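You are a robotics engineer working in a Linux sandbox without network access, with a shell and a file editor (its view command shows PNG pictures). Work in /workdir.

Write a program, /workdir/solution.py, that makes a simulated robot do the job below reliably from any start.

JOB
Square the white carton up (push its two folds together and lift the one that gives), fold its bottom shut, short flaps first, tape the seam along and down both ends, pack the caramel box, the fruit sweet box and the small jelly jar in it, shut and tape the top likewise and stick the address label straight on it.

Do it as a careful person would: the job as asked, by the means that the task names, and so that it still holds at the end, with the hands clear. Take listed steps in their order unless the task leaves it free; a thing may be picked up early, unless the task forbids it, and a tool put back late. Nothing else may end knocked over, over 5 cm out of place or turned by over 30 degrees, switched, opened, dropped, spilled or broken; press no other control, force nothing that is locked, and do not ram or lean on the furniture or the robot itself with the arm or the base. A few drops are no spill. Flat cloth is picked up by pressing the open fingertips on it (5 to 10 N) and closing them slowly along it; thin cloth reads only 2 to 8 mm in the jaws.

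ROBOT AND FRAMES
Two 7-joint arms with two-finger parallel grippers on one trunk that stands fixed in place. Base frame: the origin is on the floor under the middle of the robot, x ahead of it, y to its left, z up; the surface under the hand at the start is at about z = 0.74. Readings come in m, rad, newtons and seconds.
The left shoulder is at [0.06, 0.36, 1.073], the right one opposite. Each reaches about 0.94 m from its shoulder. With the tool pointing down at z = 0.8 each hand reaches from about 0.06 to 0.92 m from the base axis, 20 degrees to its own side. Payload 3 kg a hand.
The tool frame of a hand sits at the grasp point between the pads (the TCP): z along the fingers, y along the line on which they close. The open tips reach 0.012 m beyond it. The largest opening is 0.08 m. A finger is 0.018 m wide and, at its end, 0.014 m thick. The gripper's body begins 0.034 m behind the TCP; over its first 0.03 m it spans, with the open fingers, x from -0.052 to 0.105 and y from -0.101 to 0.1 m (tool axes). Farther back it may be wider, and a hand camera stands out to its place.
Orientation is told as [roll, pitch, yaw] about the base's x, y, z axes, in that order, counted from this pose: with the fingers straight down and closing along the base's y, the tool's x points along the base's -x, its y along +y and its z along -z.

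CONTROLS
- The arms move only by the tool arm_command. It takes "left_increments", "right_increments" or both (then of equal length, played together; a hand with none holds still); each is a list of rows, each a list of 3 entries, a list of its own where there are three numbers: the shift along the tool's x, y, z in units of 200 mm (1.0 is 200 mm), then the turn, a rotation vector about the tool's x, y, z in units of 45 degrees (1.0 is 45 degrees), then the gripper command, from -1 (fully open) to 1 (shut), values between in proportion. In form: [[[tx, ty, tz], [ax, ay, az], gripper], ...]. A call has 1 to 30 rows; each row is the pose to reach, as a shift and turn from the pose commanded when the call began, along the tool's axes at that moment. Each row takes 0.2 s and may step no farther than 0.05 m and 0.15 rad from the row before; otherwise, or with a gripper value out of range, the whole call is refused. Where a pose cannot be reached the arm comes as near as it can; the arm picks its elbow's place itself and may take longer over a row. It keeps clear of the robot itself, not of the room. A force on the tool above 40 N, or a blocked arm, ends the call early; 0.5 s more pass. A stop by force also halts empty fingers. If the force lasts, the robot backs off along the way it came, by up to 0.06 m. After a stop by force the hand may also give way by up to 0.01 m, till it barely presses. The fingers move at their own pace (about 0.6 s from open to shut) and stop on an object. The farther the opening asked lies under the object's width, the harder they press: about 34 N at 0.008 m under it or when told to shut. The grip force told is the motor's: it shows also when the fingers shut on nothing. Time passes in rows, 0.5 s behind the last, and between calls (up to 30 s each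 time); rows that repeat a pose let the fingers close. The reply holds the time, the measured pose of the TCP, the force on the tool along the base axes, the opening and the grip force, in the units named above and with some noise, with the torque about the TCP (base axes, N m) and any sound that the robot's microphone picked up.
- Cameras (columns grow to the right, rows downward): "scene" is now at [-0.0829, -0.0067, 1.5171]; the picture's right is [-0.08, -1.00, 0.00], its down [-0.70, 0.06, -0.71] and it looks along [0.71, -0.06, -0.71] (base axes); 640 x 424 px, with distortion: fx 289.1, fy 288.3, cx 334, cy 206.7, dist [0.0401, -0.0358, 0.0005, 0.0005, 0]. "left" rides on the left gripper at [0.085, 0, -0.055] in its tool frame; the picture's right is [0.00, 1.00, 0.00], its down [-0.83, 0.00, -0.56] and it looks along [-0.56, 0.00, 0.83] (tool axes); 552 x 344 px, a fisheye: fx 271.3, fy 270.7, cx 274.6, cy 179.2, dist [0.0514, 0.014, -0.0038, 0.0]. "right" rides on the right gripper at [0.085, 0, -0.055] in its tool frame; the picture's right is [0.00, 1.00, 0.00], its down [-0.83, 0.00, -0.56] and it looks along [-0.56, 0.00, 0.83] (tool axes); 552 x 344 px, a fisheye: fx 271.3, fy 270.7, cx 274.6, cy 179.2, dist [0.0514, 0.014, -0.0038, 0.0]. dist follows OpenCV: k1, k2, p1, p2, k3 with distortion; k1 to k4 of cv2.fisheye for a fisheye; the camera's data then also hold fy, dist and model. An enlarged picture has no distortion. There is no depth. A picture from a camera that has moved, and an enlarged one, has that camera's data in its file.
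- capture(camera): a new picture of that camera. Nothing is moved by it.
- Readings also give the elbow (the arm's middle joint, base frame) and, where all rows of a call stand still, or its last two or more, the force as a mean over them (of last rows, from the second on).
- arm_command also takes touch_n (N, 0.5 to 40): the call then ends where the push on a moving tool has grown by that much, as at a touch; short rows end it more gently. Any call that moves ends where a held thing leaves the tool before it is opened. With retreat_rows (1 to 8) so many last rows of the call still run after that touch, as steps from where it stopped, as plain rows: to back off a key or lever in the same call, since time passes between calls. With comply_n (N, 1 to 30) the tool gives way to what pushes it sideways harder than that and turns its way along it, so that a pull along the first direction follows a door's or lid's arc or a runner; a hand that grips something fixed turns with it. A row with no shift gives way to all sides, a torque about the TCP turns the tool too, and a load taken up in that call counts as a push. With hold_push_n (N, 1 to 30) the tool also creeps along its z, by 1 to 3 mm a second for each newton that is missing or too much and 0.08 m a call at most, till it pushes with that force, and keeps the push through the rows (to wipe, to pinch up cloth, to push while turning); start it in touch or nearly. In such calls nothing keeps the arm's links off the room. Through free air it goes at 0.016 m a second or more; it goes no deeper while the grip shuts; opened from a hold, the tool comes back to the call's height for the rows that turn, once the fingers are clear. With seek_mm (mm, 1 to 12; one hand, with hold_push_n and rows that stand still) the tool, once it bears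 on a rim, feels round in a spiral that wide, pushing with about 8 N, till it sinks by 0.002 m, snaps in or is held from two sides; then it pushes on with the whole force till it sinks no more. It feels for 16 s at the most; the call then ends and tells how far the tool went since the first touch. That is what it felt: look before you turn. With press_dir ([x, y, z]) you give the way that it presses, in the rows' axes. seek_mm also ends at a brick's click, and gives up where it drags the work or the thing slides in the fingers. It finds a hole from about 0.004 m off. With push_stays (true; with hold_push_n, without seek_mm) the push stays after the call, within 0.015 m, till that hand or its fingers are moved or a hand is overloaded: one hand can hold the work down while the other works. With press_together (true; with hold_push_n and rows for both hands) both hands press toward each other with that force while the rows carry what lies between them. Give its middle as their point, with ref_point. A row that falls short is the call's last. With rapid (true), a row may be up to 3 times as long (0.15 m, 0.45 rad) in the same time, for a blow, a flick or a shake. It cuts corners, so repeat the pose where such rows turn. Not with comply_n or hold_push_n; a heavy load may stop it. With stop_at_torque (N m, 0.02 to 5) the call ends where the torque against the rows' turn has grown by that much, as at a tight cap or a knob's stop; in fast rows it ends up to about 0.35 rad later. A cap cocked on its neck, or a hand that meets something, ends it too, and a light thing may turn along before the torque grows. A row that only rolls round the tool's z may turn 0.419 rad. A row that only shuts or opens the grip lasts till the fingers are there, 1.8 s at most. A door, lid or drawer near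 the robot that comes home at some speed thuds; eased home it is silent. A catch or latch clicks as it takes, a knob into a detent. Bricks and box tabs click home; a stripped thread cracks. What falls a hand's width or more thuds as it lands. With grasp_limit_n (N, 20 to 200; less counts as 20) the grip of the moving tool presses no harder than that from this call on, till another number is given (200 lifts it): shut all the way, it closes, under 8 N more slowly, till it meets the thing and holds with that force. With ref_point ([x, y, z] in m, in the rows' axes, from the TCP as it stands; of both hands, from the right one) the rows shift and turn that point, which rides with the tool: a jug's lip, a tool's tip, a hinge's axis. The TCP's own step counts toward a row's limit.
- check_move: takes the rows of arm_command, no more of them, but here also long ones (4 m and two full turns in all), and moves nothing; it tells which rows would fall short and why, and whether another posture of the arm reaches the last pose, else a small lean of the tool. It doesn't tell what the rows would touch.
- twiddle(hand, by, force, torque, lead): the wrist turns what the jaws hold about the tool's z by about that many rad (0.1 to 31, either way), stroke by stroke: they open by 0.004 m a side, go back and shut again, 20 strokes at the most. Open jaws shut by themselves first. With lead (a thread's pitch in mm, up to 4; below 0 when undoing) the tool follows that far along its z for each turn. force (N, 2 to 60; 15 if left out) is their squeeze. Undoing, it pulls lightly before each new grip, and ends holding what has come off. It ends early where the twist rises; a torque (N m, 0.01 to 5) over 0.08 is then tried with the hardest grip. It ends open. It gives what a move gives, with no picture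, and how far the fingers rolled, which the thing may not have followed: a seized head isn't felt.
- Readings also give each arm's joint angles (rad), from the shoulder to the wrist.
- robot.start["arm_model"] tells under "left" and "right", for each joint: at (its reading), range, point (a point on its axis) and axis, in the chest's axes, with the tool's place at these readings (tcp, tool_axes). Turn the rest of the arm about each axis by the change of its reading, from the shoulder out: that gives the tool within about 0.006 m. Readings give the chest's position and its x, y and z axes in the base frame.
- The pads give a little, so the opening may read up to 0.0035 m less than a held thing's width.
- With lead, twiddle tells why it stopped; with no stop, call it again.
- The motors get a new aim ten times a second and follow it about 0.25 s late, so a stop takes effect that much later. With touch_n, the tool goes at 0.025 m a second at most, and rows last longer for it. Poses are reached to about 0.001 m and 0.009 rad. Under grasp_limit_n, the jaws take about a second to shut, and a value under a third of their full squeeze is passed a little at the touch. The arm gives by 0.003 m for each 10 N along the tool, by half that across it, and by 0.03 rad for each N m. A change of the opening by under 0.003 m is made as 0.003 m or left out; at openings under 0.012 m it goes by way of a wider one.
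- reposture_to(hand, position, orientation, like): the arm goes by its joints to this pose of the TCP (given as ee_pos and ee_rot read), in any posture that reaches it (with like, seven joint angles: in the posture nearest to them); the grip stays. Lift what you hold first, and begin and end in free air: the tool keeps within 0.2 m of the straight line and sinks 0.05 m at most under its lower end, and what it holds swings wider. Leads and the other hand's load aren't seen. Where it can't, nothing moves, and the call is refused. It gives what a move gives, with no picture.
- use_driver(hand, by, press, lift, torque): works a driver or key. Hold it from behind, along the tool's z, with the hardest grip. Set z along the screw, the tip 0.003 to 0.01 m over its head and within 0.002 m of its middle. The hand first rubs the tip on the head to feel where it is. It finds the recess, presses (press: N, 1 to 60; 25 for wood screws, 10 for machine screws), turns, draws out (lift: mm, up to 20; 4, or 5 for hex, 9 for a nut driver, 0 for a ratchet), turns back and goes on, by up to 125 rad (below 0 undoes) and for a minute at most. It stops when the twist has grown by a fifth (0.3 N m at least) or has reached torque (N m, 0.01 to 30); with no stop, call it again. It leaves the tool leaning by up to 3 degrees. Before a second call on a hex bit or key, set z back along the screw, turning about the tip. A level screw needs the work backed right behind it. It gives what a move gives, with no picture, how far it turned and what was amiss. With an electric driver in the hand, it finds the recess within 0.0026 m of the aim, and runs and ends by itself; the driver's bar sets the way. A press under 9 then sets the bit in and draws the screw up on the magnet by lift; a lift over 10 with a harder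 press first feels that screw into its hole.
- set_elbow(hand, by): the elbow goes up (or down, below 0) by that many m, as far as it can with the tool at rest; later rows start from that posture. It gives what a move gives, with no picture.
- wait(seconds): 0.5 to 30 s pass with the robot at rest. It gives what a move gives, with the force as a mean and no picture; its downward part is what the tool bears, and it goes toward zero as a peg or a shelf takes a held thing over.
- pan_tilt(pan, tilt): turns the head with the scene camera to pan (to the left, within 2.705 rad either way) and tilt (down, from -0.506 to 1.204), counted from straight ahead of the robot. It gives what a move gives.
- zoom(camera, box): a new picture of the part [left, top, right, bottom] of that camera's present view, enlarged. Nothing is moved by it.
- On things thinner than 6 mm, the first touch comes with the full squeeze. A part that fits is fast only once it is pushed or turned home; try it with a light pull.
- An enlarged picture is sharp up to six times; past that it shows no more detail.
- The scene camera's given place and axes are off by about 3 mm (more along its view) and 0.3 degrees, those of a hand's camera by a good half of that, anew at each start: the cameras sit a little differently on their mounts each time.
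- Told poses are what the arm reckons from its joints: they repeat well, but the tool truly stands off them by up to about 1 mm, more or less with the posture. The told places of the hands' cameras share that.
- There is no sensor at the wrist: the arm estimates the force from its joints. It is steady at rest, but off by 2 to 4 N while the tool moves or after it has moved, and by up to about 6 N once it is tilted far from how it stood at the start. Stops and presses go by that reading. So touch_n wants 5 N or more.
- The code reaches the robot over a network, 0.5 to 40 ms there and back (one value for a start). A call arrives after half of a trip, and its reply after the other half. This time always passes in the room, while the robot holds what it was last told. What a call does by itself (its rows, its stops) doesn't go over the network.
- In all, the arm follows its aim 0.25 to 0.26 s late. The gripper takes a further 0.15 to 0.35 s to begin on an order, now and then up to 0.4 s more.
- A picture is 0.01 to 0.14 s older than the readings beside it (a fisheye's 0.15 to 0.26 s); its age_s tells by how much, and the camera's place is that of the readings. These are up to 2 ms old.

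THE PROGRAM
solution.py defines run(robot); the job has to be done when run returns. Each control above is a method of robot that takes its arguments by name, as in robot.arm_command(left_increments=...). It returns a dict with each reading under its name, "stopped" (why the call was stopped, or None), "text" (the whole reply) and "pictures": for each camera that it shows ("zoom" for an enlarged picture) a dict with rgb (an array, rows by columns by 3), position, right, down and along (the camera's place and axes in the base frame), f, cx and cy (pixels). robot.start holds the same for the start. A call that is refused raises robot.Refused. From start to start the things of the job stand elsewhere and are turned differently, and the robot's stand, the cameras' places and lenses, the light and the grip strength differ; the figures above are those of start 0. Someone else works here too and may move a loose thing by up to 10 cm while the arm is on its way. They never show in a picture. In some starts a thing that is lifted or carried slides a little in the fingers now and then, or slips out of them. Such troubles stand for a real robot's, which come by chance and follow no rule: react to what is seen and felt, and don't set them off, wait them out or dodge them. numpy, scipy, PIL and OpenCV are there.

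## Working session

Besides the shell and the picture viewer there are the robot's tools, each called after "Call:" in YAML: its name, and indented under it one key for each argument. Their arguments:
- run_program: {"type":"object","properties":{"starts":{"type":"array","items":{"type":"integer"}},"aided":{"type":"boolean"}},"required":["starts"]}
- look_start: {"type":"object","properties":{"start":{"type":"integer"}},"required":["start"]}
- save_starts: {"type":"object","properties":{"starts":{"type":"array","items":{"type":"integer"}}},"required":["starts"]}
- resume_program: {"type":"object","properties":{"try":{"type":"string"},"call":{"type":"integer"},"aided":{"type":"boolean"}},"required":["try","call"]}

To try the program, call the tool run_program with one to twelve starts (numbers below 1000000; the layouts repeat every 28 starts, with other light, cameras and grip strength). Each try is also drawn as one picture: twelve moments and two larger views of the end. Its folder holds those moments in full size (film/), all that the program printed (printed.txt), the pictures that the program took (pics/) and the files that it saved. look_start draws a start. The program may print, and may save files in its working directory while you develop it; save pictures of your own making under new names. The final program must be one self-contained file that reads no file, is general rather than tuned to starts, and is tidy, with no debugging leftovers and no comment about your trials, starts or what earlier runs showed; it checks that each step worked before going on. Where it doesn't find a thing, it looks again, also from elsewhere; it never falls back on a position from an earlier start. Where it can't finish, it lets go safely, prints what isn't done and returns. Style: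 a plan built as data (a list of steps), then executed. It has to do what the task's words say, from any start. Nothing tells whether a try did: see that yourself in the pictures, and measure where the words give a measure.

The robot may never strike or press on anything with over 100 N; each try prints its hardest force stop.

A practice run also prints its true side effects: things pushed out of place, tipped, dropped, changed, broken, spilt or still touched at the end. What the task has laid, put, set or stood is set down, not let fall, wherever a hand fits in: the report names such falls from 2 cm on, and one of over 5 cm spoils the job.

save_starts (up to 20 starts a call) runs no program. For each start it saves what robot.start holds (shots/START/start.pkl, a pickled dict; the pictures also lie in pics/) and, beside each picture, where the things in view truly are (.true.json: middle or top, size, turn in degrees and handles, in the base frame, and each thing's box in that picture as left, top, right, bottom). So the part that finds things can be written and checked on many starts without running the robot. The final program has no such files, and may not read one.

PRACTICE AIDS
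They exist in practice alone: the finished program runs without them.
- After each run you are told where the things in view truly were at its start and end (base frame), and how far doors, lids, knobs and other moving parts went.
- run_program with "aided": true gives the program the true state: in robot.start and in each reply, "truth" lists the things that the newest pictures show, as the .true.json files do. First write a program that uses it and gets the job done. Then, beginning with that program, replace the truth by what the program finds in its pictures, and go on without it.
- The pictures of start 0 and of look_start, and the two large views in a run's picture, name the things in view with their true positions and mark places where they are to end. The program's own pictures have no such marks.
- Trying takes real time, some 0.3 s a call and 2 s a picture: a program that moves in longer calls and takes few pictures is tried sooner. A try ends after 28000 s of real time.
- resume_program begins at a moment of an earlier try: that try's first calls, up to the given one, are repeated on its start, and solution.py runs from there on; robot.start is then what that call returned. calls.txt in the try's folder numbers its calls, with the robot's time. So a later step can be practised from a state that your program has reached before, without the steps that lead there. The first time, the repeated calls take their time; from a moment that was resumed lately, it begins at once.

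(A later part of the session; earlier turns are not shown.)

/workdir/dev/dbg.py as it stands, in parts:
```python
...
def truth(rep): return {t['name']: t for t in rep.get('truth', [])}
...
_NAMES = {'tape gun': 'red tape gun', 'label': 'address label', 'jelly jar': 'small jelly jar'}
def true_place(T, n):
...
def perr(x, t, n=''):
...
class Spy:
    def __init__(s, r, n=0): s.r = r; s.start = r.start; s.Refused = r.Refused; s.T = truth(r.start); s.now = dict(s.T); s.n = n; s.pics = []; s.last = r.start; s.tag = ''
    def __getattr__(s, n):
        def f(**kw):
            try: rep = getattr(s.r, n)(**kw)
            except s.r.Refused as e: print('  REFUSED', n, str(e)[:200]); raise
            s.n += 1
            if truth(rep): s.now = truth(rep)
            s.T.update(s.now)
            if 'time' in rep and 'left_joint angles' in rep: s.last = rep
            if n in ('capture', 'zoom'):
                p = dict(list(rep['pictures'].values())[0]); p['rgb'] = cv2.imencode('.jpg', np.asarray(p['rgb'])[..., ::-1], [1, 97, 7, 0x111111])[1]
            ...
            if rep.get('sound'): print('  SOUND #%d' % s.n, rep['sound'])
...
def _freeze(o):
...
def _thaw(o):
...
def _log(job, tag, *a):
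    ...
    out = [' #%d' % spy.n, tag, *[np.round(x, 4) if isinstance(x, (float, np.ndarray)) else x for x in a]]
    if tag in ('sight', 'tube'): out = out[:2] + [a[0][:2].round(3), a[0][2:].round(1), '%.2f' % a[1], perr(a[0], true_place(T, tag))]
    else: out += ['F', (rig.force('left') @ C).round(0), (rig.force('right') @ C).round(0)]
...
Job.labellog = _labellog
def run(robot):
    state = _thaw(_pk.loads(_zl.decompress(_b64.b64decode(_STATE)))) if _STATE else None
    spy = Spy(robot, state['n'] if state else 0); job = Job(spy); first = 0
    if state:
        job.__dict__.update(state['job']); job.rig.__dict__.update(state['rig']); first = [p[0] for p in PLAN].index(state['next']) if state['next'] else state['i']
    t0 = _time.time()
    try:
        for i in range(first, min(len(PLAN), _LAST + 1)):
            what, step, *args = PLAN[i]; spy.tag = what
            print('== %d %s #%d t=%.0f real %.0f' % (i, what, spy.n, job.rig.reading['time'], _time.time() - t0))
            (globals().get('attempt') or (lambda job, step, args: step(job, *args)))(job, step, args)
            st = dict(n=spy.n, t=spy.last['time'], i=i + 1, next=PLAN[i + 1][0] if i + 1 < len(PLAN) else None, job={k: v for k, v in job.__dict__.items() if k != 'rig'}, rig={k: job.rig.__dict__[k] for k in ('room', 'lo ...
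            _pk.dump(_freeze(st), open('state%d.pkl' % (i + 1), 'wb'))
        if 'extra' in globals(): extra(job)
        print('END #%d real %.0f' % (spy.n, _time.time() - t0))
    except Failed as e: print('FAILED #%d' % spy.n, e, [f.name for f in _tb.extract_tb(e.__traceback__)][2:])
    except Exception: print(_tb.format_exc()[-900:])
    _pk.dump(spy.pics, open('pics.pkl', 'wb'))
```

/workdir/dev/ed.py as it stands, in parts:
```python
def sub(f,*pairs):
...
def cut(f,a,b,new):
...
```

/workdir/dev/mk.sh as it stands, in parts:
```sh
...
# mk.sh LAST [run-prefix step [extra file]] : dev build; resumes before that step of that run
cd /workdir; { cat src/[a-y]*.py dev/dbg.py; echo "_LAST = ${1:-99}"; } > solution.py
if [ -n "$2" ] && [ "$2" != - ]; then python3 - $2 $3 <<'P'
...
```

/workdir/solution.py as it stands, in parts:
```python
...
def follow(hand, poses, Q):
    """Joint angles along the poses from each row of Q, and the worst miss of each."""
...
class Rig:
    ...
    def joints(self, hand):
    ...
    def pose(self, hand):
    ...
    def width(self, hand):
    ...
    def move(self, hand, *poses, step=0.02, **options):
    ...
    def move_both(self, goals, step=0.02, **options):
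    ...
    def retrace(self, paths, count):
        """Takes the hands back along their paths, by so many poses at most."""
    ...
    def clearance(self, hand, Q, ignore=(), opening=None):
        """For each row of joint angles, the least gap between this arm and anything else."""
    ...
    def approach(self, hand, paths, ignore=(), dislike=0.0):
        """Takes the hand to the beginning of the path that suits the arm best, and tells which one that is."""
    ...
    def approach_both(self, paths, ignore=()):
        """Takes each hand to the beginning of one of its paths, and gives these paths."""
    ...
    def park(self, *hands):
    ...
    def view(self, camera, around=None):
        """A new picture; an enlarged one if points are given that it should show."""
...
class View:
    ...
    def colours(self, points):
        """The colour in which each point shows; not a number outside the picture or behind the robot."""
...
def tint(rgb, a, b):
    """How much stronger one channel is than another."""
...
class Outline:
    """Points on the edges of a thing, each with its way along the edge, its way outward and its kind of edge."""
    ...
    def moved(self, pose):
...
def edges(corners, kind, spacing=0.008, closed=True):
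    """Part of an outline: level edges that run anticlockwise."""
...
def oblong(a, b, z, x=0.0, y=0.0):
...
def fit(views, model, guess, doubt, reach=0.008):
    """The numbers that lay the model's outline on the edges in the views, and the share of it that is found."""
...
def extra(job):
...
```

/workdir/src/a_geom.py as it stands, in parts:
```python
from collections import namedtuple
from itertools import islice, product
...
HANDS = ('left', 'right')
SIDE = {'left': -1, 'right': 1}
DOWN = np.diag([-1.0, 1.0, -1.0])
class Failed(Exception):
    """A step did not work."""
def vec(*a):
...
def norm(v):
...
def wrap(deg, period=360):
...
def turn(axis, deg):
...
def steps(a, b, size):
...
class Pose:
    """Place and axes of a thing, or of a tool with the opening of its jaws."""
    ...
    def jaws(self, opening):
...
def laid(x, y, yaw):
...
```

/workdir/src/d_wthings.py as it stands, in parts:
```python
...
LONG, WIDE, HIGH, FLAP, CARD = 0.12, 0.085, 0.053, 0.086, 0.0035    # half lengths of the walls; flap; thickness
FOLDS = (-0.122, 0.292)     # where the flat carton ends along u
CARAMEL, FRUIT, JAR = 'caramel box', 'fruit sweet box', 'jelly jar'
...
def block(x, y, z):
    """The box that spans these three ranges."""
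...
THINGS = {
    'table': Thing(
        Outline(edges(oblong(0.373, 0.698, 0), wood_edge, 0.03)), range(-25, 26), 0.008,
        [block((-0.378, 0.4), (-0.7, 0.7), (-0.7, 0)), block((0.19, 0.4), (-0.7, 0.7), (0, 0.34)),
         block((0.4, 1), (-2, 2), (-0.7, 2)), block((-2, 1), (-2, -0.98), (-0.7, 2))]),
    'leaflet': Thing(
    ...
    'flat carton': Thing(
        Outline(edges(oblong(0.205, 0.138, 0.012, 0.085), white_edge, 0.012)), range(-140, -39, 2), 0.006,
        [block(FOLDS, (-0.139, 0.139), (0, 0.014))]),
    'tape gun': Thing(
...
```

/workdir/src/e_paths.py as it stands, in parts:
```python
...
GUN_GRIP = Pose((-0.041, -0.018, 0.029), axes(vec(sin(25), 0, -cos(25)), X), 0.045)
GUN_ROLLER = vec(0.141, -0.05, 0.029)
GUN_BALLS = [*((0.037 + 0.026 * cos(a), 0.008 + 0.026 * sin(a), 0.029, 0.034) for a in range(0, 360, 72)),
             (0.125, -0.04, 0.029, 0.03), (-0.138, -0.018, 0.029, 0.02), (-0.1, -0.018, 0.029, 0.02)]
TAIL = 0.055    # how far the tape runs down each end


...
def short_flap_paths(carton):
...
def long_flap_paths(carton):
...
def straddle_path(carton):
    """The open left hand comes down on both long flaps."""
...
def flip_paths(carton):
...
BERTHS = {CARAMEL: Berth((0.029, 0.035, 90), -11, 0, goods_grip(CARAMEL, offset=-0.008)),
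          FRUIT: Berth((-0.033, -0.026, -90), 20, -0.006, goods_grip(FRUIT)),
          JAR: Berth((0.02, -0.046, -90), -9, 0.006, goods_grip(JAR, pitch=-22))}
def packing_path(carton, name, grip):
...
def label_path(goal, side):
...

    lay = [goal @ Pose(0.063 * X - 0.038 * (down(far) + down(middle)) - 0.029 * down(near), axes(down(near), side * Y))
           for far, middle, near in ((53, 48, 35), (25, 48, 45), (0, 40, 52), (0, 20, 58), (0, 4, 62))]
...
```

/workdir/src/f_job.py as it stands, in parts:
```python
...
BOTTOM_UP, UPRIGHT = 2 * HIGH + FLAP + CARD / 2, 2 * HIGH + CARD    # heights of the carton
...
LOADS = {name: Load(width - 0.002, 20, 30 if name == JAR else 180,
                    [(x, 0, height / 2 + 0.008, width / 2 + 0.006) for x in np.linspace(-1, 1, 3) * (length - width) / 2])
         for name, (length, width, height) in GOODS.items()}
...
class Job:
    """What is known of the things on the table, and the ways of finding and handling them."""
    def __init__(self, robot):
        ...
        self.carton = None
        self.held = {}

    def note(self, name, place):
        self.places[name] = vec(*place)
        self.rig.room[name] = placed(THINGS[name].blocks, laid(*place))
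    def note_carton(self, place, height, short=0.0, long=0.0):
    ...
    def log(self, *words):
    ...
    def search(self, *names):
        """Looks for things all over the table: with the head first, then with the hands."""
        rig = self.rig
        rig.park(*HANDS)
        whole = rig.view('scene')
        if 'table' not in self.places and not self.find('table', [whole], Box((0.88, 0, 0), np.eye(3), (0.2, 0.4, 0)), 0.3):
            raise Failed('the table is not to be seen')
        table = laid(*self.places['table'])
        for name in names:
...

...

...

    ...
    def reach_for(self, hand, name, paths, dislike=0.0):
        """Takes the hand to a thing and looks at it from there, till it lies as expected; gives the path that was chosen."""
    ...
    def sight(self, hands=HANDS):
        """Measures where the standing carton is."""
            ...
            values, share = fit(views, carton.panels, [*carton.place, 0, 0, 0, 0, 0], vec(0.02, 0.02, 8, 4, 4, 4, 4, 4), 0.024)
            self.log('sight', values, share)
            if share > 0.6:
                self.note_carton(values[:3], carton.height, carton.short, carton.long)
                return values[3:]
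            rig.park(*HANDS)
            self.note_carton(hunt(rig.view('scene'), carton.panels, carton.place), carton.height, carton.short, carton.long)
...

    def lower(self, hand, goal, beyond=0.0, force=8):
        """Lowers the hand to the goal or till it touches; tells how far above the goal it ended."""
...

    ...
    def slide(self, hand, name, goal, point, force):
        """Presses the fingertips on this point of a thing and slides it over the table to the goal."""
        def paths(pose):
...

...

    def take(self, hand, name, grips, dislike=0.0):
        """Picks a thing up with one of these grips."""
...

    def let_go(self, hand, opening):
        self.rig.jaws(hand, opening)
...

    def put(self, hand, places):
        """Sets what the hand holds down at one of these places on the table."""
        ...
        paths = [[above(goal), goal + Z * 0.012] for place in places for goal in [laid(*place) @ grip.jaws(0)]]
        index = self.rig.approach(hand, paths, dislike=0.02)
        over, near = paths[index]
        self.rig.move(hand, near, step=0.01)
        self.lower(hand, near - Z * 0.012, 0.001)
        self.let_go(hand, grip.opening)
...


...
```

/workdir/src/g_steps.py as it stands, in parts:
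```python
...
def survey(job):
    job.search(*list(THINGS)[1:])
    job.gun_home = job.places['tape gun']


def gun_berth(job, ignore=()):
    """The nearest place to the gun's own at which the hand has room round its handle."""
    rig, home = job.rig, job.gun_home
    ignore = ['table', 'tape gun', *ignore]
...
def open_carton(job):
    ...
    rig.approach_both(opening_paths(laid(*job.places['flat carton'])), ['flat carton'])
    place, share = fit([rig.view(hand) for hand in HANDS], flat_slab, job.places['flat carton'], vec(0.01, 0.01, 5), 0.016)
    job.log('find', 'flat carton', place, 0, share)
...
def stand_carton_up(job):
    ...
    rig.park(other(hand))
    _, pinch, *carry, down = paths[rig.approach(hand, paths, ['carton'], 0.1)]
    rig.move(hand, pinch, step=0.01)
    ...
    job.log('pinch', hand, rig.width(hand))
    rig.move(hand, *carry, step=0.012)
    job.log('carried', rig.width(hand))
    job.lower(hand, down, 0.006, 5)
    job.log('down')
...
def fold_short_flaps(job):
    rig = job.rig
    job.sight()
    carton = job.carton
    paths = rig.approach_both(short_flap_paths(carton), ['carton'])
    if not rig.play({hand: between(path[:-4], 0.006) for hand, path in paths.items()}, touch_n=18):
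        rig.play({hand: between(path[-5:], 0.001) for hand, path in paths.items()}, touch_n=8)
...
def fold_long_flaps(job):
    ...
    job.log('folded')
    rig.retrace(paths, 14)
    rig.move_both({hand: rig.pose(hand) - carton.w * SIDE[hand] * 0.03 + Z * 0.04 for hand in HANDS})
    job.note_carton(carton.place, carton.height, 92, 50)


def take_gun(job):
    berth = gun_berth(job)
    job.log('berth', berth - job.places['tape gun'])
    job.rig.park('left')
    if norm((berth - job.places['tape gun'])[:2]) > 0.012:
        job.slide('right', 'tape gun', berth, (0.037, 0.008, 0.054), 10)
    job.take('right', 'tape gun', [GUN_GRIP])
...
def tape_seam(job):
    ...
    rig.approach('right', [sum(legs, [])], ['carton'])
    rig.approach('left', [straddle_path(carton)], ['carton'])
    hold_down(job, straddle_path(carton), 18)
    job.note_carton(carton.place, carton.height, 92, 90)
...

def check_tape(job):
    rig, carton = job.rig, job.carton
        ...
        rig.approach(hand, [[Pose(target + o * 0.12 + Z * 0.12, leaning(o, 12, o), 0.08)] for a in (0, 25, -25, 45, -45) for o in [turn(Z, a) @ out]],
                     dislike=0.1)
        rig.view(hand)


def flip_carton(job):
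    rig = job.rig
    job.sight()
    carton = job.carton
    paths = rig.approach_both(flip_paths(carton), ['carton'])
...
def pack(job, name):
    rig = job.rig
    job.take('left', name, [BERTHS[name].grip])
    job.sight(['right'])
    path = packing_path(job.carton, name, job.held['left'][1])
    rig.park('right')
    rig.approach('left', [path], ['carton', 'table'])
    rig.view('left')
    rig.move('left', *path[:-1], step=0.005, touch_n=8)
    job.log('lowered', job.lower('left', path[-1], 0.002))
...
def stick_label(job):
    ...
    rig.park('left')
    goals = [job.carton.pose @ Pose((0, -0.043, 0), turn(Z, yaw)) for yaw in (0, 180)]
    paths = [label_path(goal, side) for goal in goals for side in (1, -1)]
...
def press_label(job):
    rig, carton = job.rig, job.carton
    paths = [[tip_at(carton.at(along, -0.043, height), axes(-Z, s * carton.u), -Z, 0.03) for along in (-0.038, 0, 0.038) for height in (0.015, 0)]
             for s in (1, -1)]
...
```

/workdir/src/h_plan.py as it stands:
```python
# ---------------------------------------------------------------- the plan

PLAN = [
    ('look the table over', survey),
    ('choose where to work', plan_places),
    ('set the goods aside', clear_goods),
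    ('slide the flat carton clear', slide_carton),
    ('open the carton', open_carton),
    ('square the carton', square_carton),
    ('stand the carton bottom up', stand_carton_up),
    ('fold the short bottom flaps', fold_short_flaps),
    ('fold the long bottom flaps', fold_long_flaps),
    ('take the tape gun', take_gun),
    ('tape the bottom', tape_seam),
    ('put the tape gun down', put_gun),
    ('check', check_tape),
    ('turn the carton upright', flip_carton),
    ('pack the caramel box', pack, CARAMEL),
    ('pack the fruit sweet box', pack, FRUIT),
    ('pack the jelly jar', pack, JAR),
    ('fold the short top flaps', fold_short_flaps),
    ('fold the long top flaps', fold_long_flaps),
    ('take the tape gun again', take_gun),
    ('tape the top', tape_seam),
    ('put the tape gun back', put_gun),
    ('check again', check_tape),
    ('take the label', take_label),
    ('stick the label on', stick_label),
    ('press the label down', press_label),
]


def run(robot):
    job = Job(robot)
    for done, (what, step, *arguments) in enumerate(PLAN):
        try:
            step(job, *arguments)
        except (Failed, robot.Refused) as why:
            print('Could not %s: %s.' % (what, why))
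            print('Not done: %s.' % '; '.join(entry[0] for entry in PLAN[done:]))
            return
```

```bash
cd /workdir; python3 - <<'E'
exec(open('dev/ed.py').read())
sub('src/d_wthings.py',"""        Outline(edges(oblong(0.205, 0.138, 0.012, 0.085), white_edge, 0.012)), range(-140, -39, 2), 0.006,
        [block(FOLDS, (-0.139, 0.139), (0, 0.014))]),""",
"""        Outline(edges([(0.2875, -0.139, 0.0135), (0.2875, 0.139, 0.0135), (0.05, 0.139, 0.012), (-0.119, 0.139, 0.0035),
                       (-0.119, -0.139, 0.0035), (0.05, -0.139, 0.012)], white_edge, 0.012)),
        range(-140, -39, 2), 0.006, [block(FOLDS, (-0.139, 0.139), (0, 0.014))]),""")
sub('src/a_geom.py','from collections import namedtuple','from collections import Counter, namedtuple')
sub('src/f_job.py',"        self.held = {}\n","        self.held = {}\n        self.gun_shift = np.zeros(3)\n        self.failures = Counter()\n",
"""            self.log('sight', values, share)
            if share > 0.6:
                self.note_carton(values[:3], carton.height, carton.short, carton.long)
                return values[3:]
""","""            self.log('sight', values, share)
            if share > 0.6:
                self.note_carton(values[:3], carton.height, carton.short, carton.long)
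                return views
""",
"    def lower(self",'''    def confirm(self, views):
        """Makes sure from these views that the carton still stands where it was measured, and gives its place in them."""
        values, share = fit(views, self.carton.panels, [*self.carton.place, 0, 0, 0, 0, 0], vec(0.005, 0.005, 2, 4, 4, 4, 4, 4), 0.012)
        self.log('confirm', values, share)
        if share < 0.3 or norm(values[:2] - self.carton.place[:2]) > 0.012:
            raise Failed('the carton has moved')
        return values[:3]

    def close_in(self, paths):
        """Takes both hands to the carton; gives the path that each of them is to follow."""
        self.sight()
        chosen = self.rig.approach_both(paths(self.carton), ['carton'])
        self.confirm([self.rig.view(hand) for hand in HANDS])
        return chosen

    def lower(self''',
'''        """Presses the fingertips on this point of a thing and slides it over the table to the goal."""''',
'''        """Presses the fingertips on this point of a thing and slides it over the table to the goal; tells how far."""''',
"""        rig = self.rig
        for _ in range(4):
            _, (over, start, end, away) = self.reach_for(hand, name, paths, 0.02)
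            if norm(end.p - start.p) < 0.012 and abs(wrap(self.places[name][2] - goal[2])) < 6:
                return
""","""        rig, seen = self.rig, []
        for _ in range(5):
            _, (over, start, end, away) = self.reach_for(hand, name, paths, 0.02)
            seen.append(self.places[name])
            if norm(end.p - start.p) < 0.012 and abs(wrap(self.places[name][2] - goal[2])) < 6:
                return seen[-1] - seen[0]
""",
"""        index = self.rig.approach(hand, paths, dislike=0.02)
        over, near = paths[index]
""","""        index = self.rig.approach(hand, paths, dislike=0.02)
        over, near = paths[index]
        self.check_hold(hand)
""",
"    def let_go(self",'''    def check_hold(self, hand):
        name, _ = self.held[hand]
        self.rig.view(hand)
        if abs(self.rig.width(hand) - LOADS[name].width) > 0.01:
            self.let_go(hand, 0.08)
            self.search(name)
            raise Failed('the %s has slipped out of the hand' % name)

    def back_off(self):
        """Lifts the hands clear of whatever they are near."""
        rig = self.rig
        for hand in sorted(HANDS, key=lambda hand: -rig.pose(hand).p[2]):
            for _ in range(6):
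                if rig.clearance(hand, rig.joints(hand)[None], ['arm'])[0] < 0.02:
                    rig.move(hand, rig.pose(hand) + Z * 0.05, step=0.005, touch_n=15)

    def let_go(self''')
sub('src/g_steps.py',"    job.gun_home = job.places['tape gun']\n","","rig, home = job.rig, job.gun_home","rig, home = job.rig, job.places['tape gun']",
"    place, share = fit([rig.view(hand) for hand in HANDS], flat_slab, job.places['flat carton'], vec(0.01, 0.01, 5), 0.016)",
"""    place, share = fit([rig.view(hand) for hand in HANDS], lambda *at: THINGS['flat carton'].outline.moved(laid(*at)),
                       job.places['flat carton'], vec(0.01, 0.01, 2), 0.016)""",
"        job.slide('right', 'tape gun', berth, (0.037, 0.008, 0.054), 10)","        job.gun_shift += job.slide('right', 'tape gun', berth, GUN_HUB, 10)",
"""    job.sight()
    carton = job.carton
    paths = rig.approach_both(short_flap_paths(carton), ['carton'])
""","""    paths, carton = job.close_in(short_flap_paths), job.carton
""",
"""    job.sight()
    carton = job.carton
    paths = rig.approach_both(long_flap_paths(carton), ['carton'])
""","""    paths, carton = job.close_in(long_flap_paths), job.carton
""",
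"""    job.sight()
    carton = job.carton
    paths = rig.approach_both(flip_paths(carton), ['carton'])
""","""    paths, carton = job.close_in(flip_paths), job.carton
""",
"""    rig.retrace(paths, 14)
    rig.move_both({hand: rig.pose(hand) - carton.w * SIDE[hand] * 0.03 + Z * 0.04 for hand in HANDS})
""","""    short_by = max((rig.pose(hand).p - path[-1].p)[2] for hand, path in paths.items())
    rig.retrace(paths, 14)
    rig.move_both({hand: rig.pose(hand) - carton.w * SIDE[hand] * 0.03 + Z * 0.04 for hand in HANDS})
    if short_by > 0.02:
        raise Failed('the long flaps catch on the short ones')
""",
"""    job.sight(['right'])
    path = packing_path(job.carton, name, job.held['left'][1])
    rig.park('right')
    rig.approach('left', [path], ['carton', 'table'])
    rig.view('left')
""","""    views = job.sight(['right'])
    rig.park('right')
    rig.approach('left', [packing_path(job.carton, name, job.held['left'][1])], ['carton', 'table'])
    job.check_hold('left')
    job.note_carton(job.confirm(views + [rig.views['left']]), UPRIGHT)
    path = packing_path(job.carton, name, job.held['left'][1])
""",
"""    job.take('left', name, [BERTHS[name].grip])
    views""","""    if 'left' not in job.held:
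        job.take('left', name, [BERTHS[name].grip])
    views""",
"""    rig.approach('left', [straddle_path(carton)], ['carton'])
""","""    job.check_hold('right')
    rig.approach('left', [straddle_path(carton)], ['carton'])
    job.confirm([rig.view('left')])
""",
"""    rig.move(hand, *carry, step=0.012)
    job.log('carried', rig.width(hand))
""","""    if not 0.001 < rig.width(hand) < 0.008:
        rig.jaws(hand, pinch.opening)
        rig.move(hand, before)
        raise Failed('the flap is not in the fingers')
    rig.move(hand, *carry, step=0.012)
    job.log('carried', rig.width(hand))
""","    _, pinch, *carry, down = paths","    before, pinch, *carry, down = paths",
"Pose((0, -0.043, 0), turn(Z, yaw))","Pose((0, LABEL_ASIDE, 0), turn(Z, yaw))","carton.at(along, -0.043, height)","carton.at(along, LABEL_ASIDE, height)",
"def check_tape(job):",'''def return_gun(job):
    if norm(job.gun_shift[:2]) > 0.025:
        job.slide('right', 'tape gun', job.places['tape gun'] - job.gun_shift, GUN_HUB, 10)


def check_tape(job):''',
"""                     dislike=0.1)
        rig.view(hand)
""","""                     dislike=0.1)
        line = np.array([carton.at(SIDE[hand] * along, 0, 0) for along in steps(0, 0.11, 0.01)]
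                        + [target + out * CARD - Z * down for down in steps(0.012, 0.04, 0.007)])
        brown = tint(rig.view(hand).colours(line[:, None] + vec(-0.055, -0.012, 0.012, 0.055)[:, None] * carton.w), 0, 2)
        job.log('tape', (brown[:, 1:3].min(1) - brown[:, ::3].max(1)).round(1).tolist())
        if not (brown[:, 1:3].min(1) - brown[:, ::3].max(1) > 0.3).all():
            raise Failed('the tape does not cover the seam and both ends')
""")
sub('src/e_paths.py',"GUN_ROLLER = vec(0.141, -0.05, 0.029)","GUN_ROLLER, GUN_HUB = vec(0.141, -0.05, 0.029), vec(0.037, 0.008, 0.054)",
"TAIL = 0.055    # how far the tape runs down each end","TAIL = 0.055    # how far the tape runs down each end\nLABEL_ASIDE = 0.042    # how far from the seam the label's middle lies",
"0.063 * X","0.055 * X","(-0.033, -0.026, -90)","(-0.036, -0.026, -90)")
open('src/h_plan.py','w').write('''# ---------------------------------------------------------------- the plan
# Each step: what it is, how it is done, and how many steps to go back if it fails.

Step = namedtuple('Step', 'what action back arguments', defaults=(0, ()))
PLAN = [
    Step('look the table over', survey),
    Step('choose where to work', plan_places, 1),
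    Step('set the goods aside', clear_goods),
    Step('slide the flat carton clear', slide_carton),
    Step('open the carton', open_carton, 1),
    Step('square the carton', square_carton),
    Step('stand the carton bottom up', stand_carton_up, 1),
    Step('fold the short bottom flaps', fold_short_flaps),
    Step('fold the long bottom flaps', fold_long_flaps, 1),
    Step('take the tape gun', take_gun),
    Step('tape the bottom', tape_seam, 1),
    Step('put the tape gun down', put_gun),
    Step('check the bottom tape', check_tape, 3),
    Step('turn the carton upright', flip_carton),
    Step('pack the caramel box', pack, 0, [CARAMEL]),
    Step('pack the fruit sweet box', pack, 0, [FRUIT]),
    Step('pack the jelly jar', pack, 0, [JAR]),
    Step('fold the short top flaps', fold_short_flaps),
    Step('fold the long top flaps', fold_long_flaps, 1),
    Step('take the tape gun again', take_gun),
    Step('tape the top', tape_seam, 1),
    Step('put the tape gun down again', put_gun),
    Step('check the top tape', check_tape, 3),
    Step('take the label', take_label),
    Step('stick the label on', stick_label),
    Step('press the label down', press_label),
    Step('slide the tape gun back', return_gun),
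]
TRIES = 3


def run(robot):
    job, at = Job(robot), 0
    while at < len(PLAN):
        step = PLAN[at]
        try:
            step.action(job, *step.arguments)
            at += 1
        except (Failed, robot.Refused) as why:
            print('Could not %s: %s.' % (step.what, why))
            job.failures[step.action] += 1
            job.back_off()
            if job.failures[step.action] >= TRIES:
                print('Not done: %s.' % '; '.join(step.what for step in PLAN[at:]))
                return
            at -= step.back
''')
sub('src/g_steps.py',"def take_gun(job):\n","def take_gun(job):\n    if 'right' in job.held:\n        return\n",
"    job.rig.park('left')\n    job.put('right', [job.places['tape gun']])","    job.rig.park('left')\n    if 'right' in job.held:\n        job.put('right', [job.places['tape gun']])")
sub('dev/dbg.py',"if tag in ('sight', 'tube'): out = out[:2] + [a[0][:2].round(3), a[0][2:].round(1), '%.2f' % a[1], perr(a[0], true_place(T, tag))]",
"if tag in ('sight', 'tube', 'confirm'): out = out[:2] + [a[0][:2].round(3), a[0][2:].round(1), '%.2f' % a[1], perr(a[0], true_place(T, tag.replace('confirm', 'sight')))]",
"            s.T.update(s.now)\n","            if truth(rep) and 'left_ee_pos' in rep: s.last = rep\n            if truth(rep): s.watch()\n            s.T.update(s.now)\n",
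"    def __getattr__(s, n):\n        def f(","""    def watch(s):
        for n in ('caramel box', 'fruit sweet box', 'small jelly jar', 'red tape gun', 'address label', 'white carton', 'label feeder'):
            t = s.now.get(n)
            if t is None: continue
            hand = [h for h, (m, _) in s.job.held.items() if _NAMES.get(m, m) == n]
            if hand:
                R = Rotation.from_euler('xyz', s.last[hand[0] + '_ee_rot']).as_matrix() @ DOWN
                loc = 1000 * (np.array(t['centre']) - s.last[hand[0] + '_ee_pos']) @ R
                if n in s.inhand and norm(loc - s.inhand[n]) > (6 if 'tape the' in s.tag else 3): print('  !SLIP #%d' % s.n, n, s.inhand[n].round(), loc.round(), t['yaw'], t.get('tilt')); s.inhand[n] = loc
                s.inhand.setdefault(n, loc); s.rest.pop(n, None)
            else:
                s.inhand.pop(n, None)
                busy = (n == 'white carton' and 'carton' in s.tag) or ('label' in n and 'label' in s.tag)
                if n in s.rest and norm(s.rest[n] - t['centre']) > 0.02 and not busy: print('  !MOVED #%d' % s.n, n, s.rest[n], t['centre'], t['yaw'], t.get('tilt'))
                s.rest[n] = np.array(t['centre'])
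    def __getattr__(s, n):
        def f(""","s.tag = ''","s.tag = ''; s.inhand = {}; s.rest = {}; s.job = namedtuple('J', 'held')({})")
cut('dev/dbg.py','def run(robot):',None,'''def run(robot):
    global print
    import builtins
    logf = open('log.txt', 'w')
    def print(*a):
        line = ' '.join(map(str, a)); logf.write(line + '\\n'); logf.flush()
        if _LOUD or line.split()[0] in ('FAILED', 'END', 'GAVE', 'ERROR'): builtins.print(line[:900 if _LOUD or 'ERROR' in line else 130])
    state = _thaw(_pk.loads(_zl.decompress(_b64.b64decode(_STATE)))) if _STATE else None
    spy = Spy(robot, state['n'] if state else 0); job = spy.job = Job(spy); i = 0
    if state:
        job.__dict__.update(state['job']); job.rig.__dict__.update(state['rig']); names = [p[0] for p in PLAN]; i = names.index(state['next']) if state['next'] in names else state['i']
    t0 = _time.time()
    try:
        while i < min(len(PLAN), _LAST + 1):
            step = PLAN[i]; spy.tag = step.what
            print('== %d %s #%d t=%.0f real %.0f' % (i, step.what, spy.n, job.rig.reading['time'], _time.time() - t0))
            try: step.action(job, *step.arguments)
            except (Failed, robot.Refused) as e:
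                print('FAILED %d #%d' % (i, spy.n), e, [f.name for f in _tb.extract_tb(e.__traceback__)][2:5])
                job.failures[step.action] += 1
                job.back_off()
                if job.failures[step.action] >= TRIES: print('GAVE UP'); break
                i -= step.back; continue
            i += 1
            st = dict(n=spy.n, t=spy.last['time'], i=i, next=PLAN[i][0] if i < len(PLAN) else None, job={k: v for k, v in job.__dict__.items() if k not in ('rig', 'failures')}, rig={k: job.rig.__dict__[k] for k in ('room', 'load', 'opening')})
            if not _os.path.exists('state%d.pkl' % i): _pk.dump(_freeze(st), open('state%d.pkl' % i, 'wb'))
        if 'extra' in globals(): extra(job)
        print('END #%d real %.0f' % (spy.n, _time.time() - t0))
    except Exception: print('ERROR', _tb.format_exc()[-700:])
    _pk.dump(spy.pics, open('pics.pkl', 'wb'))
''')
sub('dev/mk.sh','echo "_LAST = ${1:-99}"; }','echo "_LAST = ${1:-99}"; echo "_LOUD = ${LOUD:-0}"; }')
E
dev/mk.sh 99; python3 -m pyflakes solution.py 2>/dev/null | head
```

```text
(no output)
```

Call:
run_program:
  starts: [1,2,3,4]
  aided: true

```text
start 1: the program ran to its end; ended at 851 s after 379 calls; force stops 0; side effects: none; picture: runs/054_start1/film.png
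truly, at the start (base frame, m): white carton middle [0.642, 0.184, 0.742], turned -78.0 degrees; caramel box middle [0.806, 0.354, 0.757], turned -178.0 degrees; white carton inside top [0.596, 0.174, 0.828], turned -78.0 degrees; fruit sweet box middle [0.692, 0.449, 0.755], turned 82.0 degrees; small jelly jar middle [0.497, 0.469, 0.769], turned 136.0 degrees; address label middle [0.671, -0.326, 0.815], turned -78.0 degrees; white carton left bottom flap middle [0.544, 0.199, 0.749], turned to 0.0 degrees (shut 90.0, open 0.0); white carton front bottom flap middle [0.548, 0.164, 0.742], turned to 0.0 degrees (shut 90.0, open 0.0); white carton back bottom flap middle [0.584, -0.002, 0.752], turned to 0.0 degrees (shut 90.0, open 0.0); white carton right bottom flap middle [0.595, -0.036, 0.745], turned to -0.0 degrees (shut 90.0, open 0.0); white carton left wall middle [0.635, 0.218, 0.749], turned to 2.0 degrees (shut 90.0, open 0.0); white carton back wall middle [0.678, 0.018, 0.752], turned to 178.0 degrees (shut 90.0, open 0.0); white carton left top flap middle [0.725, 0.238, 0.749], turned to 0.0 degrees (shut 90.0, open 0.0)
truly, at the end (base frame, m): white carton middle [0.529, 0.102, 0.879], turned -57.0 degrees; caramel box middle [0.773, 0.553, 0.757], turned 148.0 degrees; white carton inside top [0.602, 0.149, 0.926], turned -57.0 degrees; fruit sweet box middle [0.775, 0.427, 0.755], turned 147.0 degrees; small jelly jar middle [0.469, 0.536, 0.769], turned 149.0 degrees; address label middle [0.671, -0.326, 0.815], turned -78.0 degrees; white carton right bottom flap middle [0.647, 0.081, 0.92], turned to 100.5 degrees (shut 90.0, open 0.0); white carton right wall middle [0.669, 0.045, 0.879], turned to 88.4 degrees (shut 90.0, open 0.0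); white carton left wall middle [0.537, 0.25, 0.879], turned to 88.4 degrees (shut 90.0, open 0.0); white carton left bottom flap middle [0.559, 0.213, 0.92], turned to 100.6 degrees (shut 90.0, open 0.0); white carton front bottom flap middle [0.565, 0.126, 0.932], turned to 90.6 degrees (shut 90.0, open 0.0); white carton back bottom flap middle [0.641, 0.169, 0.932], turned to 90.6 degrees (shut 90.0, open 0.0); white carton right top flap middle [0.669, 0.045, 0.787], turned to 0.0 degrees (shut 90.0, open 0.0); white carton left top flap middle [0.537, 0.25, 0.787], turned to -0.0 degrees (shut 90.0, open 0.0); red tape gun middle [0.756, -0.108, 0.769], turned 14.0 degrees; white carton back wall middle [0.677, 0.193, 0.879], turned to 91.6 degrees (shut 90.0, open 0.0)
truly, parts that move: white carton left bottom flap turns from 90 (shut) to 0 (open) degrees: 0 at the start, 0 to 167.1 on the way, 100.6 at the end; white carton front bottom flap turns from 90 (shut) to 0 (open) degrees: 0 at the start, 0 to 90.7 on the way, 90.6 at the end; white carton back bottom flap turns from 90 (shut) to 0 (open) degrees: 0 at the start, -2.8 to 90.6 on the way, 90.6 at the end; white carton right bottom flap turns from 90 (shut) to 0 (open) degrees: -0 at the start, -0 to 167.3 on the way, 100.5 at the end; white carton left wall turns from 90 (shut) to 0 (open) degrees: 2 at the start, 2 to 135 on the way, 88.4 at the end; white carton back wall turns from 90 (shut) to 0 (open) degrees: 178 at the start, 45 to 178 on the way, 91.6 at the end; white carton left top flap turns from 90 (shut) to 0 (open) degrees: 0 at the start, 0 to 0 on the way, -0 at the end; white carton front top flap turns from 90 (shut) to 0 (open) degrees: 0 at the start, -1.1 to 1.6 on the way,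 0.1 at the end
FAILED 11 #224 the right arm finds no way there ['put', 'approach']
FAILED 11 #224 the right arm finds no way there ['put', 'approach']
FAILED 12 #240 the tape does not cover the seam and both ends []
FAILED 12 #310 the tape does not cover the seam and both ends []
FAILED 12 #379 the tape does not cover the seam and both ends []
GAVE UP
END #379 real 1471

start 2: the program ran to its end; ended at 236 s after 105 calls; force stops 0; side effects: gift carton right is still touched; picture: runs/054_start2/film.png
truly, at the start (base frame, m): caramel box middle [0.496, 0.497, 0.757], turned 99.0 degrees; white carton inside top [0.61, 0.231, 0.828], turned -85.0 degrees; fruit sweet box middle [0.597, 0.531, 0.755], turned -155.0 degrees; small jelly jar middle [0.59, 0.412, 0.769], turned -170.0 degrees; address label middle [0.622, -0.275, 0.815], turned -85.0 degrees; white carton back bottom flap middle [0.576, 0.057, 0.752], turned to 0.0 degrees (shut 90.0, open 0.0); white carton right bottom flap middle [0.583, 0.023, 0.745], turned to -0.0 degrees (shut 90.0, open 0.0); white carton back wall middle [0.672, 0.066, 0.752], turned to 178.0 degrees (shut 90.0, open 0.0); red tape gun middle [0.724, -0.135, 0.769], turned 5.0 degrees; white carton back top flap middle [0.768, 0.074, 0.752], turned to 0.0 degrees (shut 90.0, open 0.0); white carton left bottom flap middle [0.562, 0.262, 0.749], turned to 0.0 degrees (shut 90.0, open 0.0); label feeder middle [0.648, -0.273, 0.777], turned -85.0 degrees; white carton front bottom flap middle [0.561, 0.227, 0.742], turned to 0.0 degrees (shut 90.0, open 0.0); white carton left wall middle [0.654, 0.27, 0.749], turned to 2.0 degrees (shut 90.0, open 0.0)
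truly, at the end (base frame, m): white carton middle [0.626, 0.336, 0.742], turned -81.0 degrees; caramel box middle [0.495, 0.656, 0.757], turned 5.0 degrees; white carton inside top [0.579, 0.329, 0.828], turned -81.0 degrees; fruit sweet box middle [0.669, 0.672, 0.755], turned -175.0 degrees; small jelly jar middle [0.757, 0.531, 0.769], turned 150.0 degrees; address label middle [0.622, -0.275, 0.815], turned -85.0 degrees; white carton right wall middle [0.639, 0.253, 0.82], turned to 116.6 degrees (shut 90.0, open 0.0); white carton right bottom flap middle [0.547, 0.239, 0.82], turned to -0.0 degrees (shut 90.0, open 0.0); white carton right top flap middle [0.73, 0.268, 0.82], turned to -0.0 degrees (shut 90.0, open 0.0); white carton back wall middle [0.614, 0.411, 0.897], turned to 63.4 degrees (shut 90.0, open 0.0); white carton back bottom flap middle [0.519, 0.397, 0.897], turned to 0.1 degrees (shut 90.0, open 0.0); white carton back top flap middle [0.709, 0.426, 0.897], turned to 0.1 degrees (shut 90.0, open 0.0); white carton front bottom flap middle [0.531, 0.321, 0.742], turned to 0.4 degrees (shut 90.0, open 0.0); white carton left wall middle [0.601, 0.494, 0.819], turned to 116.6 degrees (shut 90.0, open 0.0); white carton front top flap middle [0.721, 0.351, 0.742], turned to 0.0 degrees (shut 90.0, open 0.0); white carton left top flap middle [0.693, 0.508, 0.819], turned to 0.0 degrees (shut 90.0, open 0.0)
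truly, parts that move: white carton back bottom flap turns from 90 (shut) to 0 (open) degrees: 0 at the start, 0 to 0.1 on the way, 0.1 at the end; white carton right bottom flap turns from 90 (shut) to 0 (open) degrees: -0 at the start, -0 to -0 on the way, -0 at the end; white carton back wall turns from 90 (shut) to 0 (open) degrees: 178 at the start, 63.4 to 178 on the way, 63.4 at the end; white carton back top flap turns from 90 (shut) to 0 (open) degrees: 0 at the start, 0 to 0.1 on the way, 0.1 at the end; white carton left bottom flap turns from 90 (shut) to 0 (open) degrees: 0 at the start, 0 to 0 on the way, 0 at the end; white carton front bottom flap turns from 90 (shut) to 0 (open) degrees: 0 at the start, 0 to 0.4 on the way, 0.4 at the end; white carton left wall turns from 90 (shut) to 0 (open) degrees: 2 at the start, 2 to 116.6 on the way, 116.6 at the end; white carton left top flap turns from 90 (shut) to 0 (open) degrees: 0 at the start, 0 to 0 on the way, 0 at the end
FAILED 4 #104 row 1 steps farther than a row can; nothing moved ['overbend', 'play', 'f']
FAILED 3 #104 the left arm finds no way there ['slide', 'reach_for', 'approach']
FAILED 3 #104 the left arm finds no way there ['slide', 'reach_for', 'approach']
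FAILED 3 #104 the left arm finds no way there ['slide', 'reach_for', 'approach']
GAVE UP
END #104 real 663

start 3: the program ran to its end; ended at 118 s after 61 calls; force stops 0; side effects: none; picture: runs/054_start3/film.png
truly, at the start (base frame, m): white carton middle [0.6, 0.179, 0.742], turned -81.0 degrees; caramel box middle [0.472, 0.465, 0.757], turned 175.0 degrees; white carton inside top [0.554, 0.172, 0.828], turned -81.0 degrees; fruit sweet box middle [0.702, 0.372, 0.755], turned -1.0 degrees; small jelly jar middle [0.694, 0.499, 0.769], turned 16.0 degrees; address label middle [0.601, -0.332, 0.815], turned -81.0 degrees; white carton back wall middle [0.627, 0.011, 0.752], turned to 178.0 degrees (shut 90.0, open 0.0); white carton back bottom flap middle [0.532, -0.004, 0.752], turned to 0.0 degrees (shut 90.0, open 0.0); white carton left bottom flap middle [0.503, 0.199, 0.749], turned to 0.0 degrees (shut 90.0, open 0.0); white carton back top flap middle [0.722, 0.027, 0.752], turned to 0.0 degrees (shut 90.0, open 0.0); white carton front bottom flap middle [0.505, 0.164, 0.742], turned to 0.0 degrees (shut 90.0, open 0.0); white carton left wall middle [0.595, 0.214, 0.749], turned to 2.0 degrees (shut 90.0, open 0.0); red tape gun middle [0.693, -0.185, 0.769], turned 9.0 degrees; white carton front top flap middle [0.695, 0.194, 0.742], turned to 0.0 degrees (shut 90.0, open 0.0); white carton left top flap middle [0.686, 0.228, 0.749], turned to 0.0 degrees (shut 90.0, open 0.0)
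truly, at the end (base frame, m): white carton middle [0.531, 0.212, 0.742], turned -84.0 degrees; caramel box middle [0.45, 0.551, 0.757], turned -171.0 degrees; white carton inside top [0.484, 0.207, 0.828], turned -84.0 degrees; fruit sweet box middle [0.669, 0.609, 0.755], turned 9.0 degrees; small jelly jar middle [0.694, 0.499, 0.769], turned 16.0 degrees; address label middle [0.601, -0.332, 0.815], turned -81.0 degrees; white carton back wall middle [0.549, 0.043, 0.752], turned to 178.0 degrees (shut 90.0, open 0.0); white carton left wall middle [0.527, 0.247, 0.749], turned to 2.0 degrees (shut 90.0, open 0.0); white carton back bottom flap middle [0.453, 0.033, 0.752], turned to 0.0 degrees (shut 90.0, open 0.0); white carton back top flap middle [0.644, 0.053, 0.752], turned to 0.0 degrees (shut 90.0, open 0.0); white carton right wall middle [0.552, 0.008, 0.745], turned to 2.0 degrees (shut 90.0, open 0.0); white carton front bottom flap middle [0.435, 0.202, 0.742], turned to 0.0 degrees (shut 90.0, open 0.0); white carton front top flap middle [0.626, 0.222, 0.742], turned to 0.0 degrees (shut 90.0, open 0.0); white carton left bottom flap middle [0.435, 0.237, 0.749], turned to 0.0 degrees (shut 90.0, open 0.0); white carton left top flap middle [0.619, 0.257, 0.749], turned to 0.0 degrees (shut 90.0, open 0.0); white carton right bottom flap middle [0.46, -0.002, 0.745], turned to -0.0 degrees (shut 90.0, open 0.0)
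truly, parts that move: white carton back wall turns from 90 (shut) to 0 (open) degrees: 178 at the start, 178 to 178 on the way, 178 at the end; white carton back bottom flap turns from 90 (shut) to 0 (open) degrees: 0 at the start, 0 to 0 on the way, 0 at the end; white carton left bottom flap turns from 90 (shut) to 0 (open) degrees: 0 at the start, 0 to 0 on the way, 0 at the end; white carton back top flap turns from 90 (shut) to 0 (open) degrees: 0 at the start, 0 to 0 on the way, 0 at the end; white carton front bottom flap turns from 90 (shut) to 0 (open) degrees: 0 at the start, 0 to 0 on the way, 0 at the end; white carton left wall turns from 90 (shut) to 0 (open) degrees: 2 at the start, 2 to 2 on the way, 2 at the end; white carton front top flap turns from 90 (shut) to 0 (open) degrees: 0 at the start, 0 to 0 on the way, 0 at the end; white carton left top flap turns from 90 (shut) to 0 (open) degrees: 0 at the start, 0 to 0 on the way, 0 at the end
FAILED 4 #57 the arms find no way there together ['approach_both']
FAILED 4 #59 the arms find no way there together ['approach_both']
FAILED 4 #61 the arms find no way there together ['approach_both']
GAVE UP
END #61 real 491

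start 4: the program ran to its end; ended at 64 s after 22 calls; force stops 0; side effects: none; picture: runs/054_start4/film.png
truly, at the start (base frame, m): white carton middle [0.697, 0.192, 0.742], turned -82.0 degrees; caramel box middle [0.926, 0.448, 0.757], turned 114.0 degrees; white carton inside top [0.65, 0.185, 0.828], turned -82.0 degrees; fruit sweet box middle [0.786, 0.596, 0.755], turned 148.0 degrees; small jelly jar middle [0.636, 0.433, 0.769], turned 143.0 degrees; address label middle [0.729, -0.337, 0.815], turned -85.0 degrees; white carton back bottom flap middle [0.624, 0.01, 0.752], turned to 0.0 degrees (shut 90.0, open 0.0); white carton back wall middle [0.72, 0.023, 0.752], turned to 178.0 degrees (shut 90.0, open 0.0); white carton front bottom flap middle [0.601, 0.179, 0.742], turned to 0.0 degrees (shut 90.0, open 0.0); white carton left bottom flap middle [0.601, 0.214, 0.749], turned to 0.0 degrees (shut 90.0, open 0.0); white carton back top flap middle [0.815, 0.036, 0.752], turned to 0.0 degrees (shut 90.0, open 0.0); white carton left wall middle [0.692, 0.226, 0.749], turned to 2.0 degrees (shut 90.0, open 0.0); white carton front top flap middle [0.792, 0.205, 0.742], turned to 0.0 degrees (shut 90.0, open 0.0); label feeder middle [0.755, -0.335, 0.777], turned -85.0 degrees; white carton left top flap middle [0.784, 0.239, 0.749], turned to 0.0 degrees (shut 90.0, open 0.0)
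truly, at the end (base frame, m): white carton middle [0.697, 0.192, 0.742], turned -82.0 degrees; caramel box middle [0.926, 0.448, 0.757], turned 114.0 degrees; white carton inside top [0.65, 0.185, 0.828], turned -82.0 degrees; fruit sweet box middle [0.786, 0.596, 0.755], turned 148.0 degrees; small jelly jar middle [0.639, 0.611, 0.769], turned 145.0 degrees; address label middle [0.729, -0.337, 0.815], turned -85.0 degrees; white carton left wall middle [0.692, 0.226, 0.749], turned to 2.0 degrees (shut 90.0, open 0.0); white carton left bottom flap middle [0.601, 0.214, 0.749], turned to 0.0 degrees (shut 90.0, open 0.0); white carton left top flap middle [0.784, 0.239, 0.749], turned to 0.0 degrees (shut 90.0, open 0.0)
truly, parts that move: white carton back bottom flap turns from 90 (shut) to 0 (open) degrees: 0 at the start, 0 to 0 on the way, 0 at the end; white carton back wall turns from 90 (shut) to 0 (open) degrees: 178 at the start, 178 to 178 on the way, 178 at the end; white carton front bottom flap turns from 90 (shut) to 0 (open) degrees: 0 at the start, 0 to 0 on the way, 0 at the end; white carton left bottom flap turns from 90 (shut) to 0 (open) degrees: 0 at the start, 0 to 0 on the way, 0 at the end; white carton back top flap turns from 90 (shut) to 0 (open) degrees: 0 at the start, 0 to 0 on the way, 0 at the end; white carton left wall turns from 90 (shut) to 0 (open) degrees: 2 at the start, 2 to 2 on the way, 2 at the end; white carton front top flap turns from 90 (shut) to 0 (open) degrees: 0 at the start, 0 to 0 on the way, 0 at the end; white carton left top flap turns from 90 (shut) to 0 (open) degrees: 0 at the start, 0 to 0 on the way, 0 at the end
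FAILED 2 #22 the left arm finds no way there ['take', 'reach_for', 'approach']
FAILED 2 #22 the left arm finds no way there ['take', 'reach_for', 'approach']
FAILED 2 #22 the left arm finds no way there ['take', 'reach_for', 'approach']
GAVE UP
END #22 real 269
```

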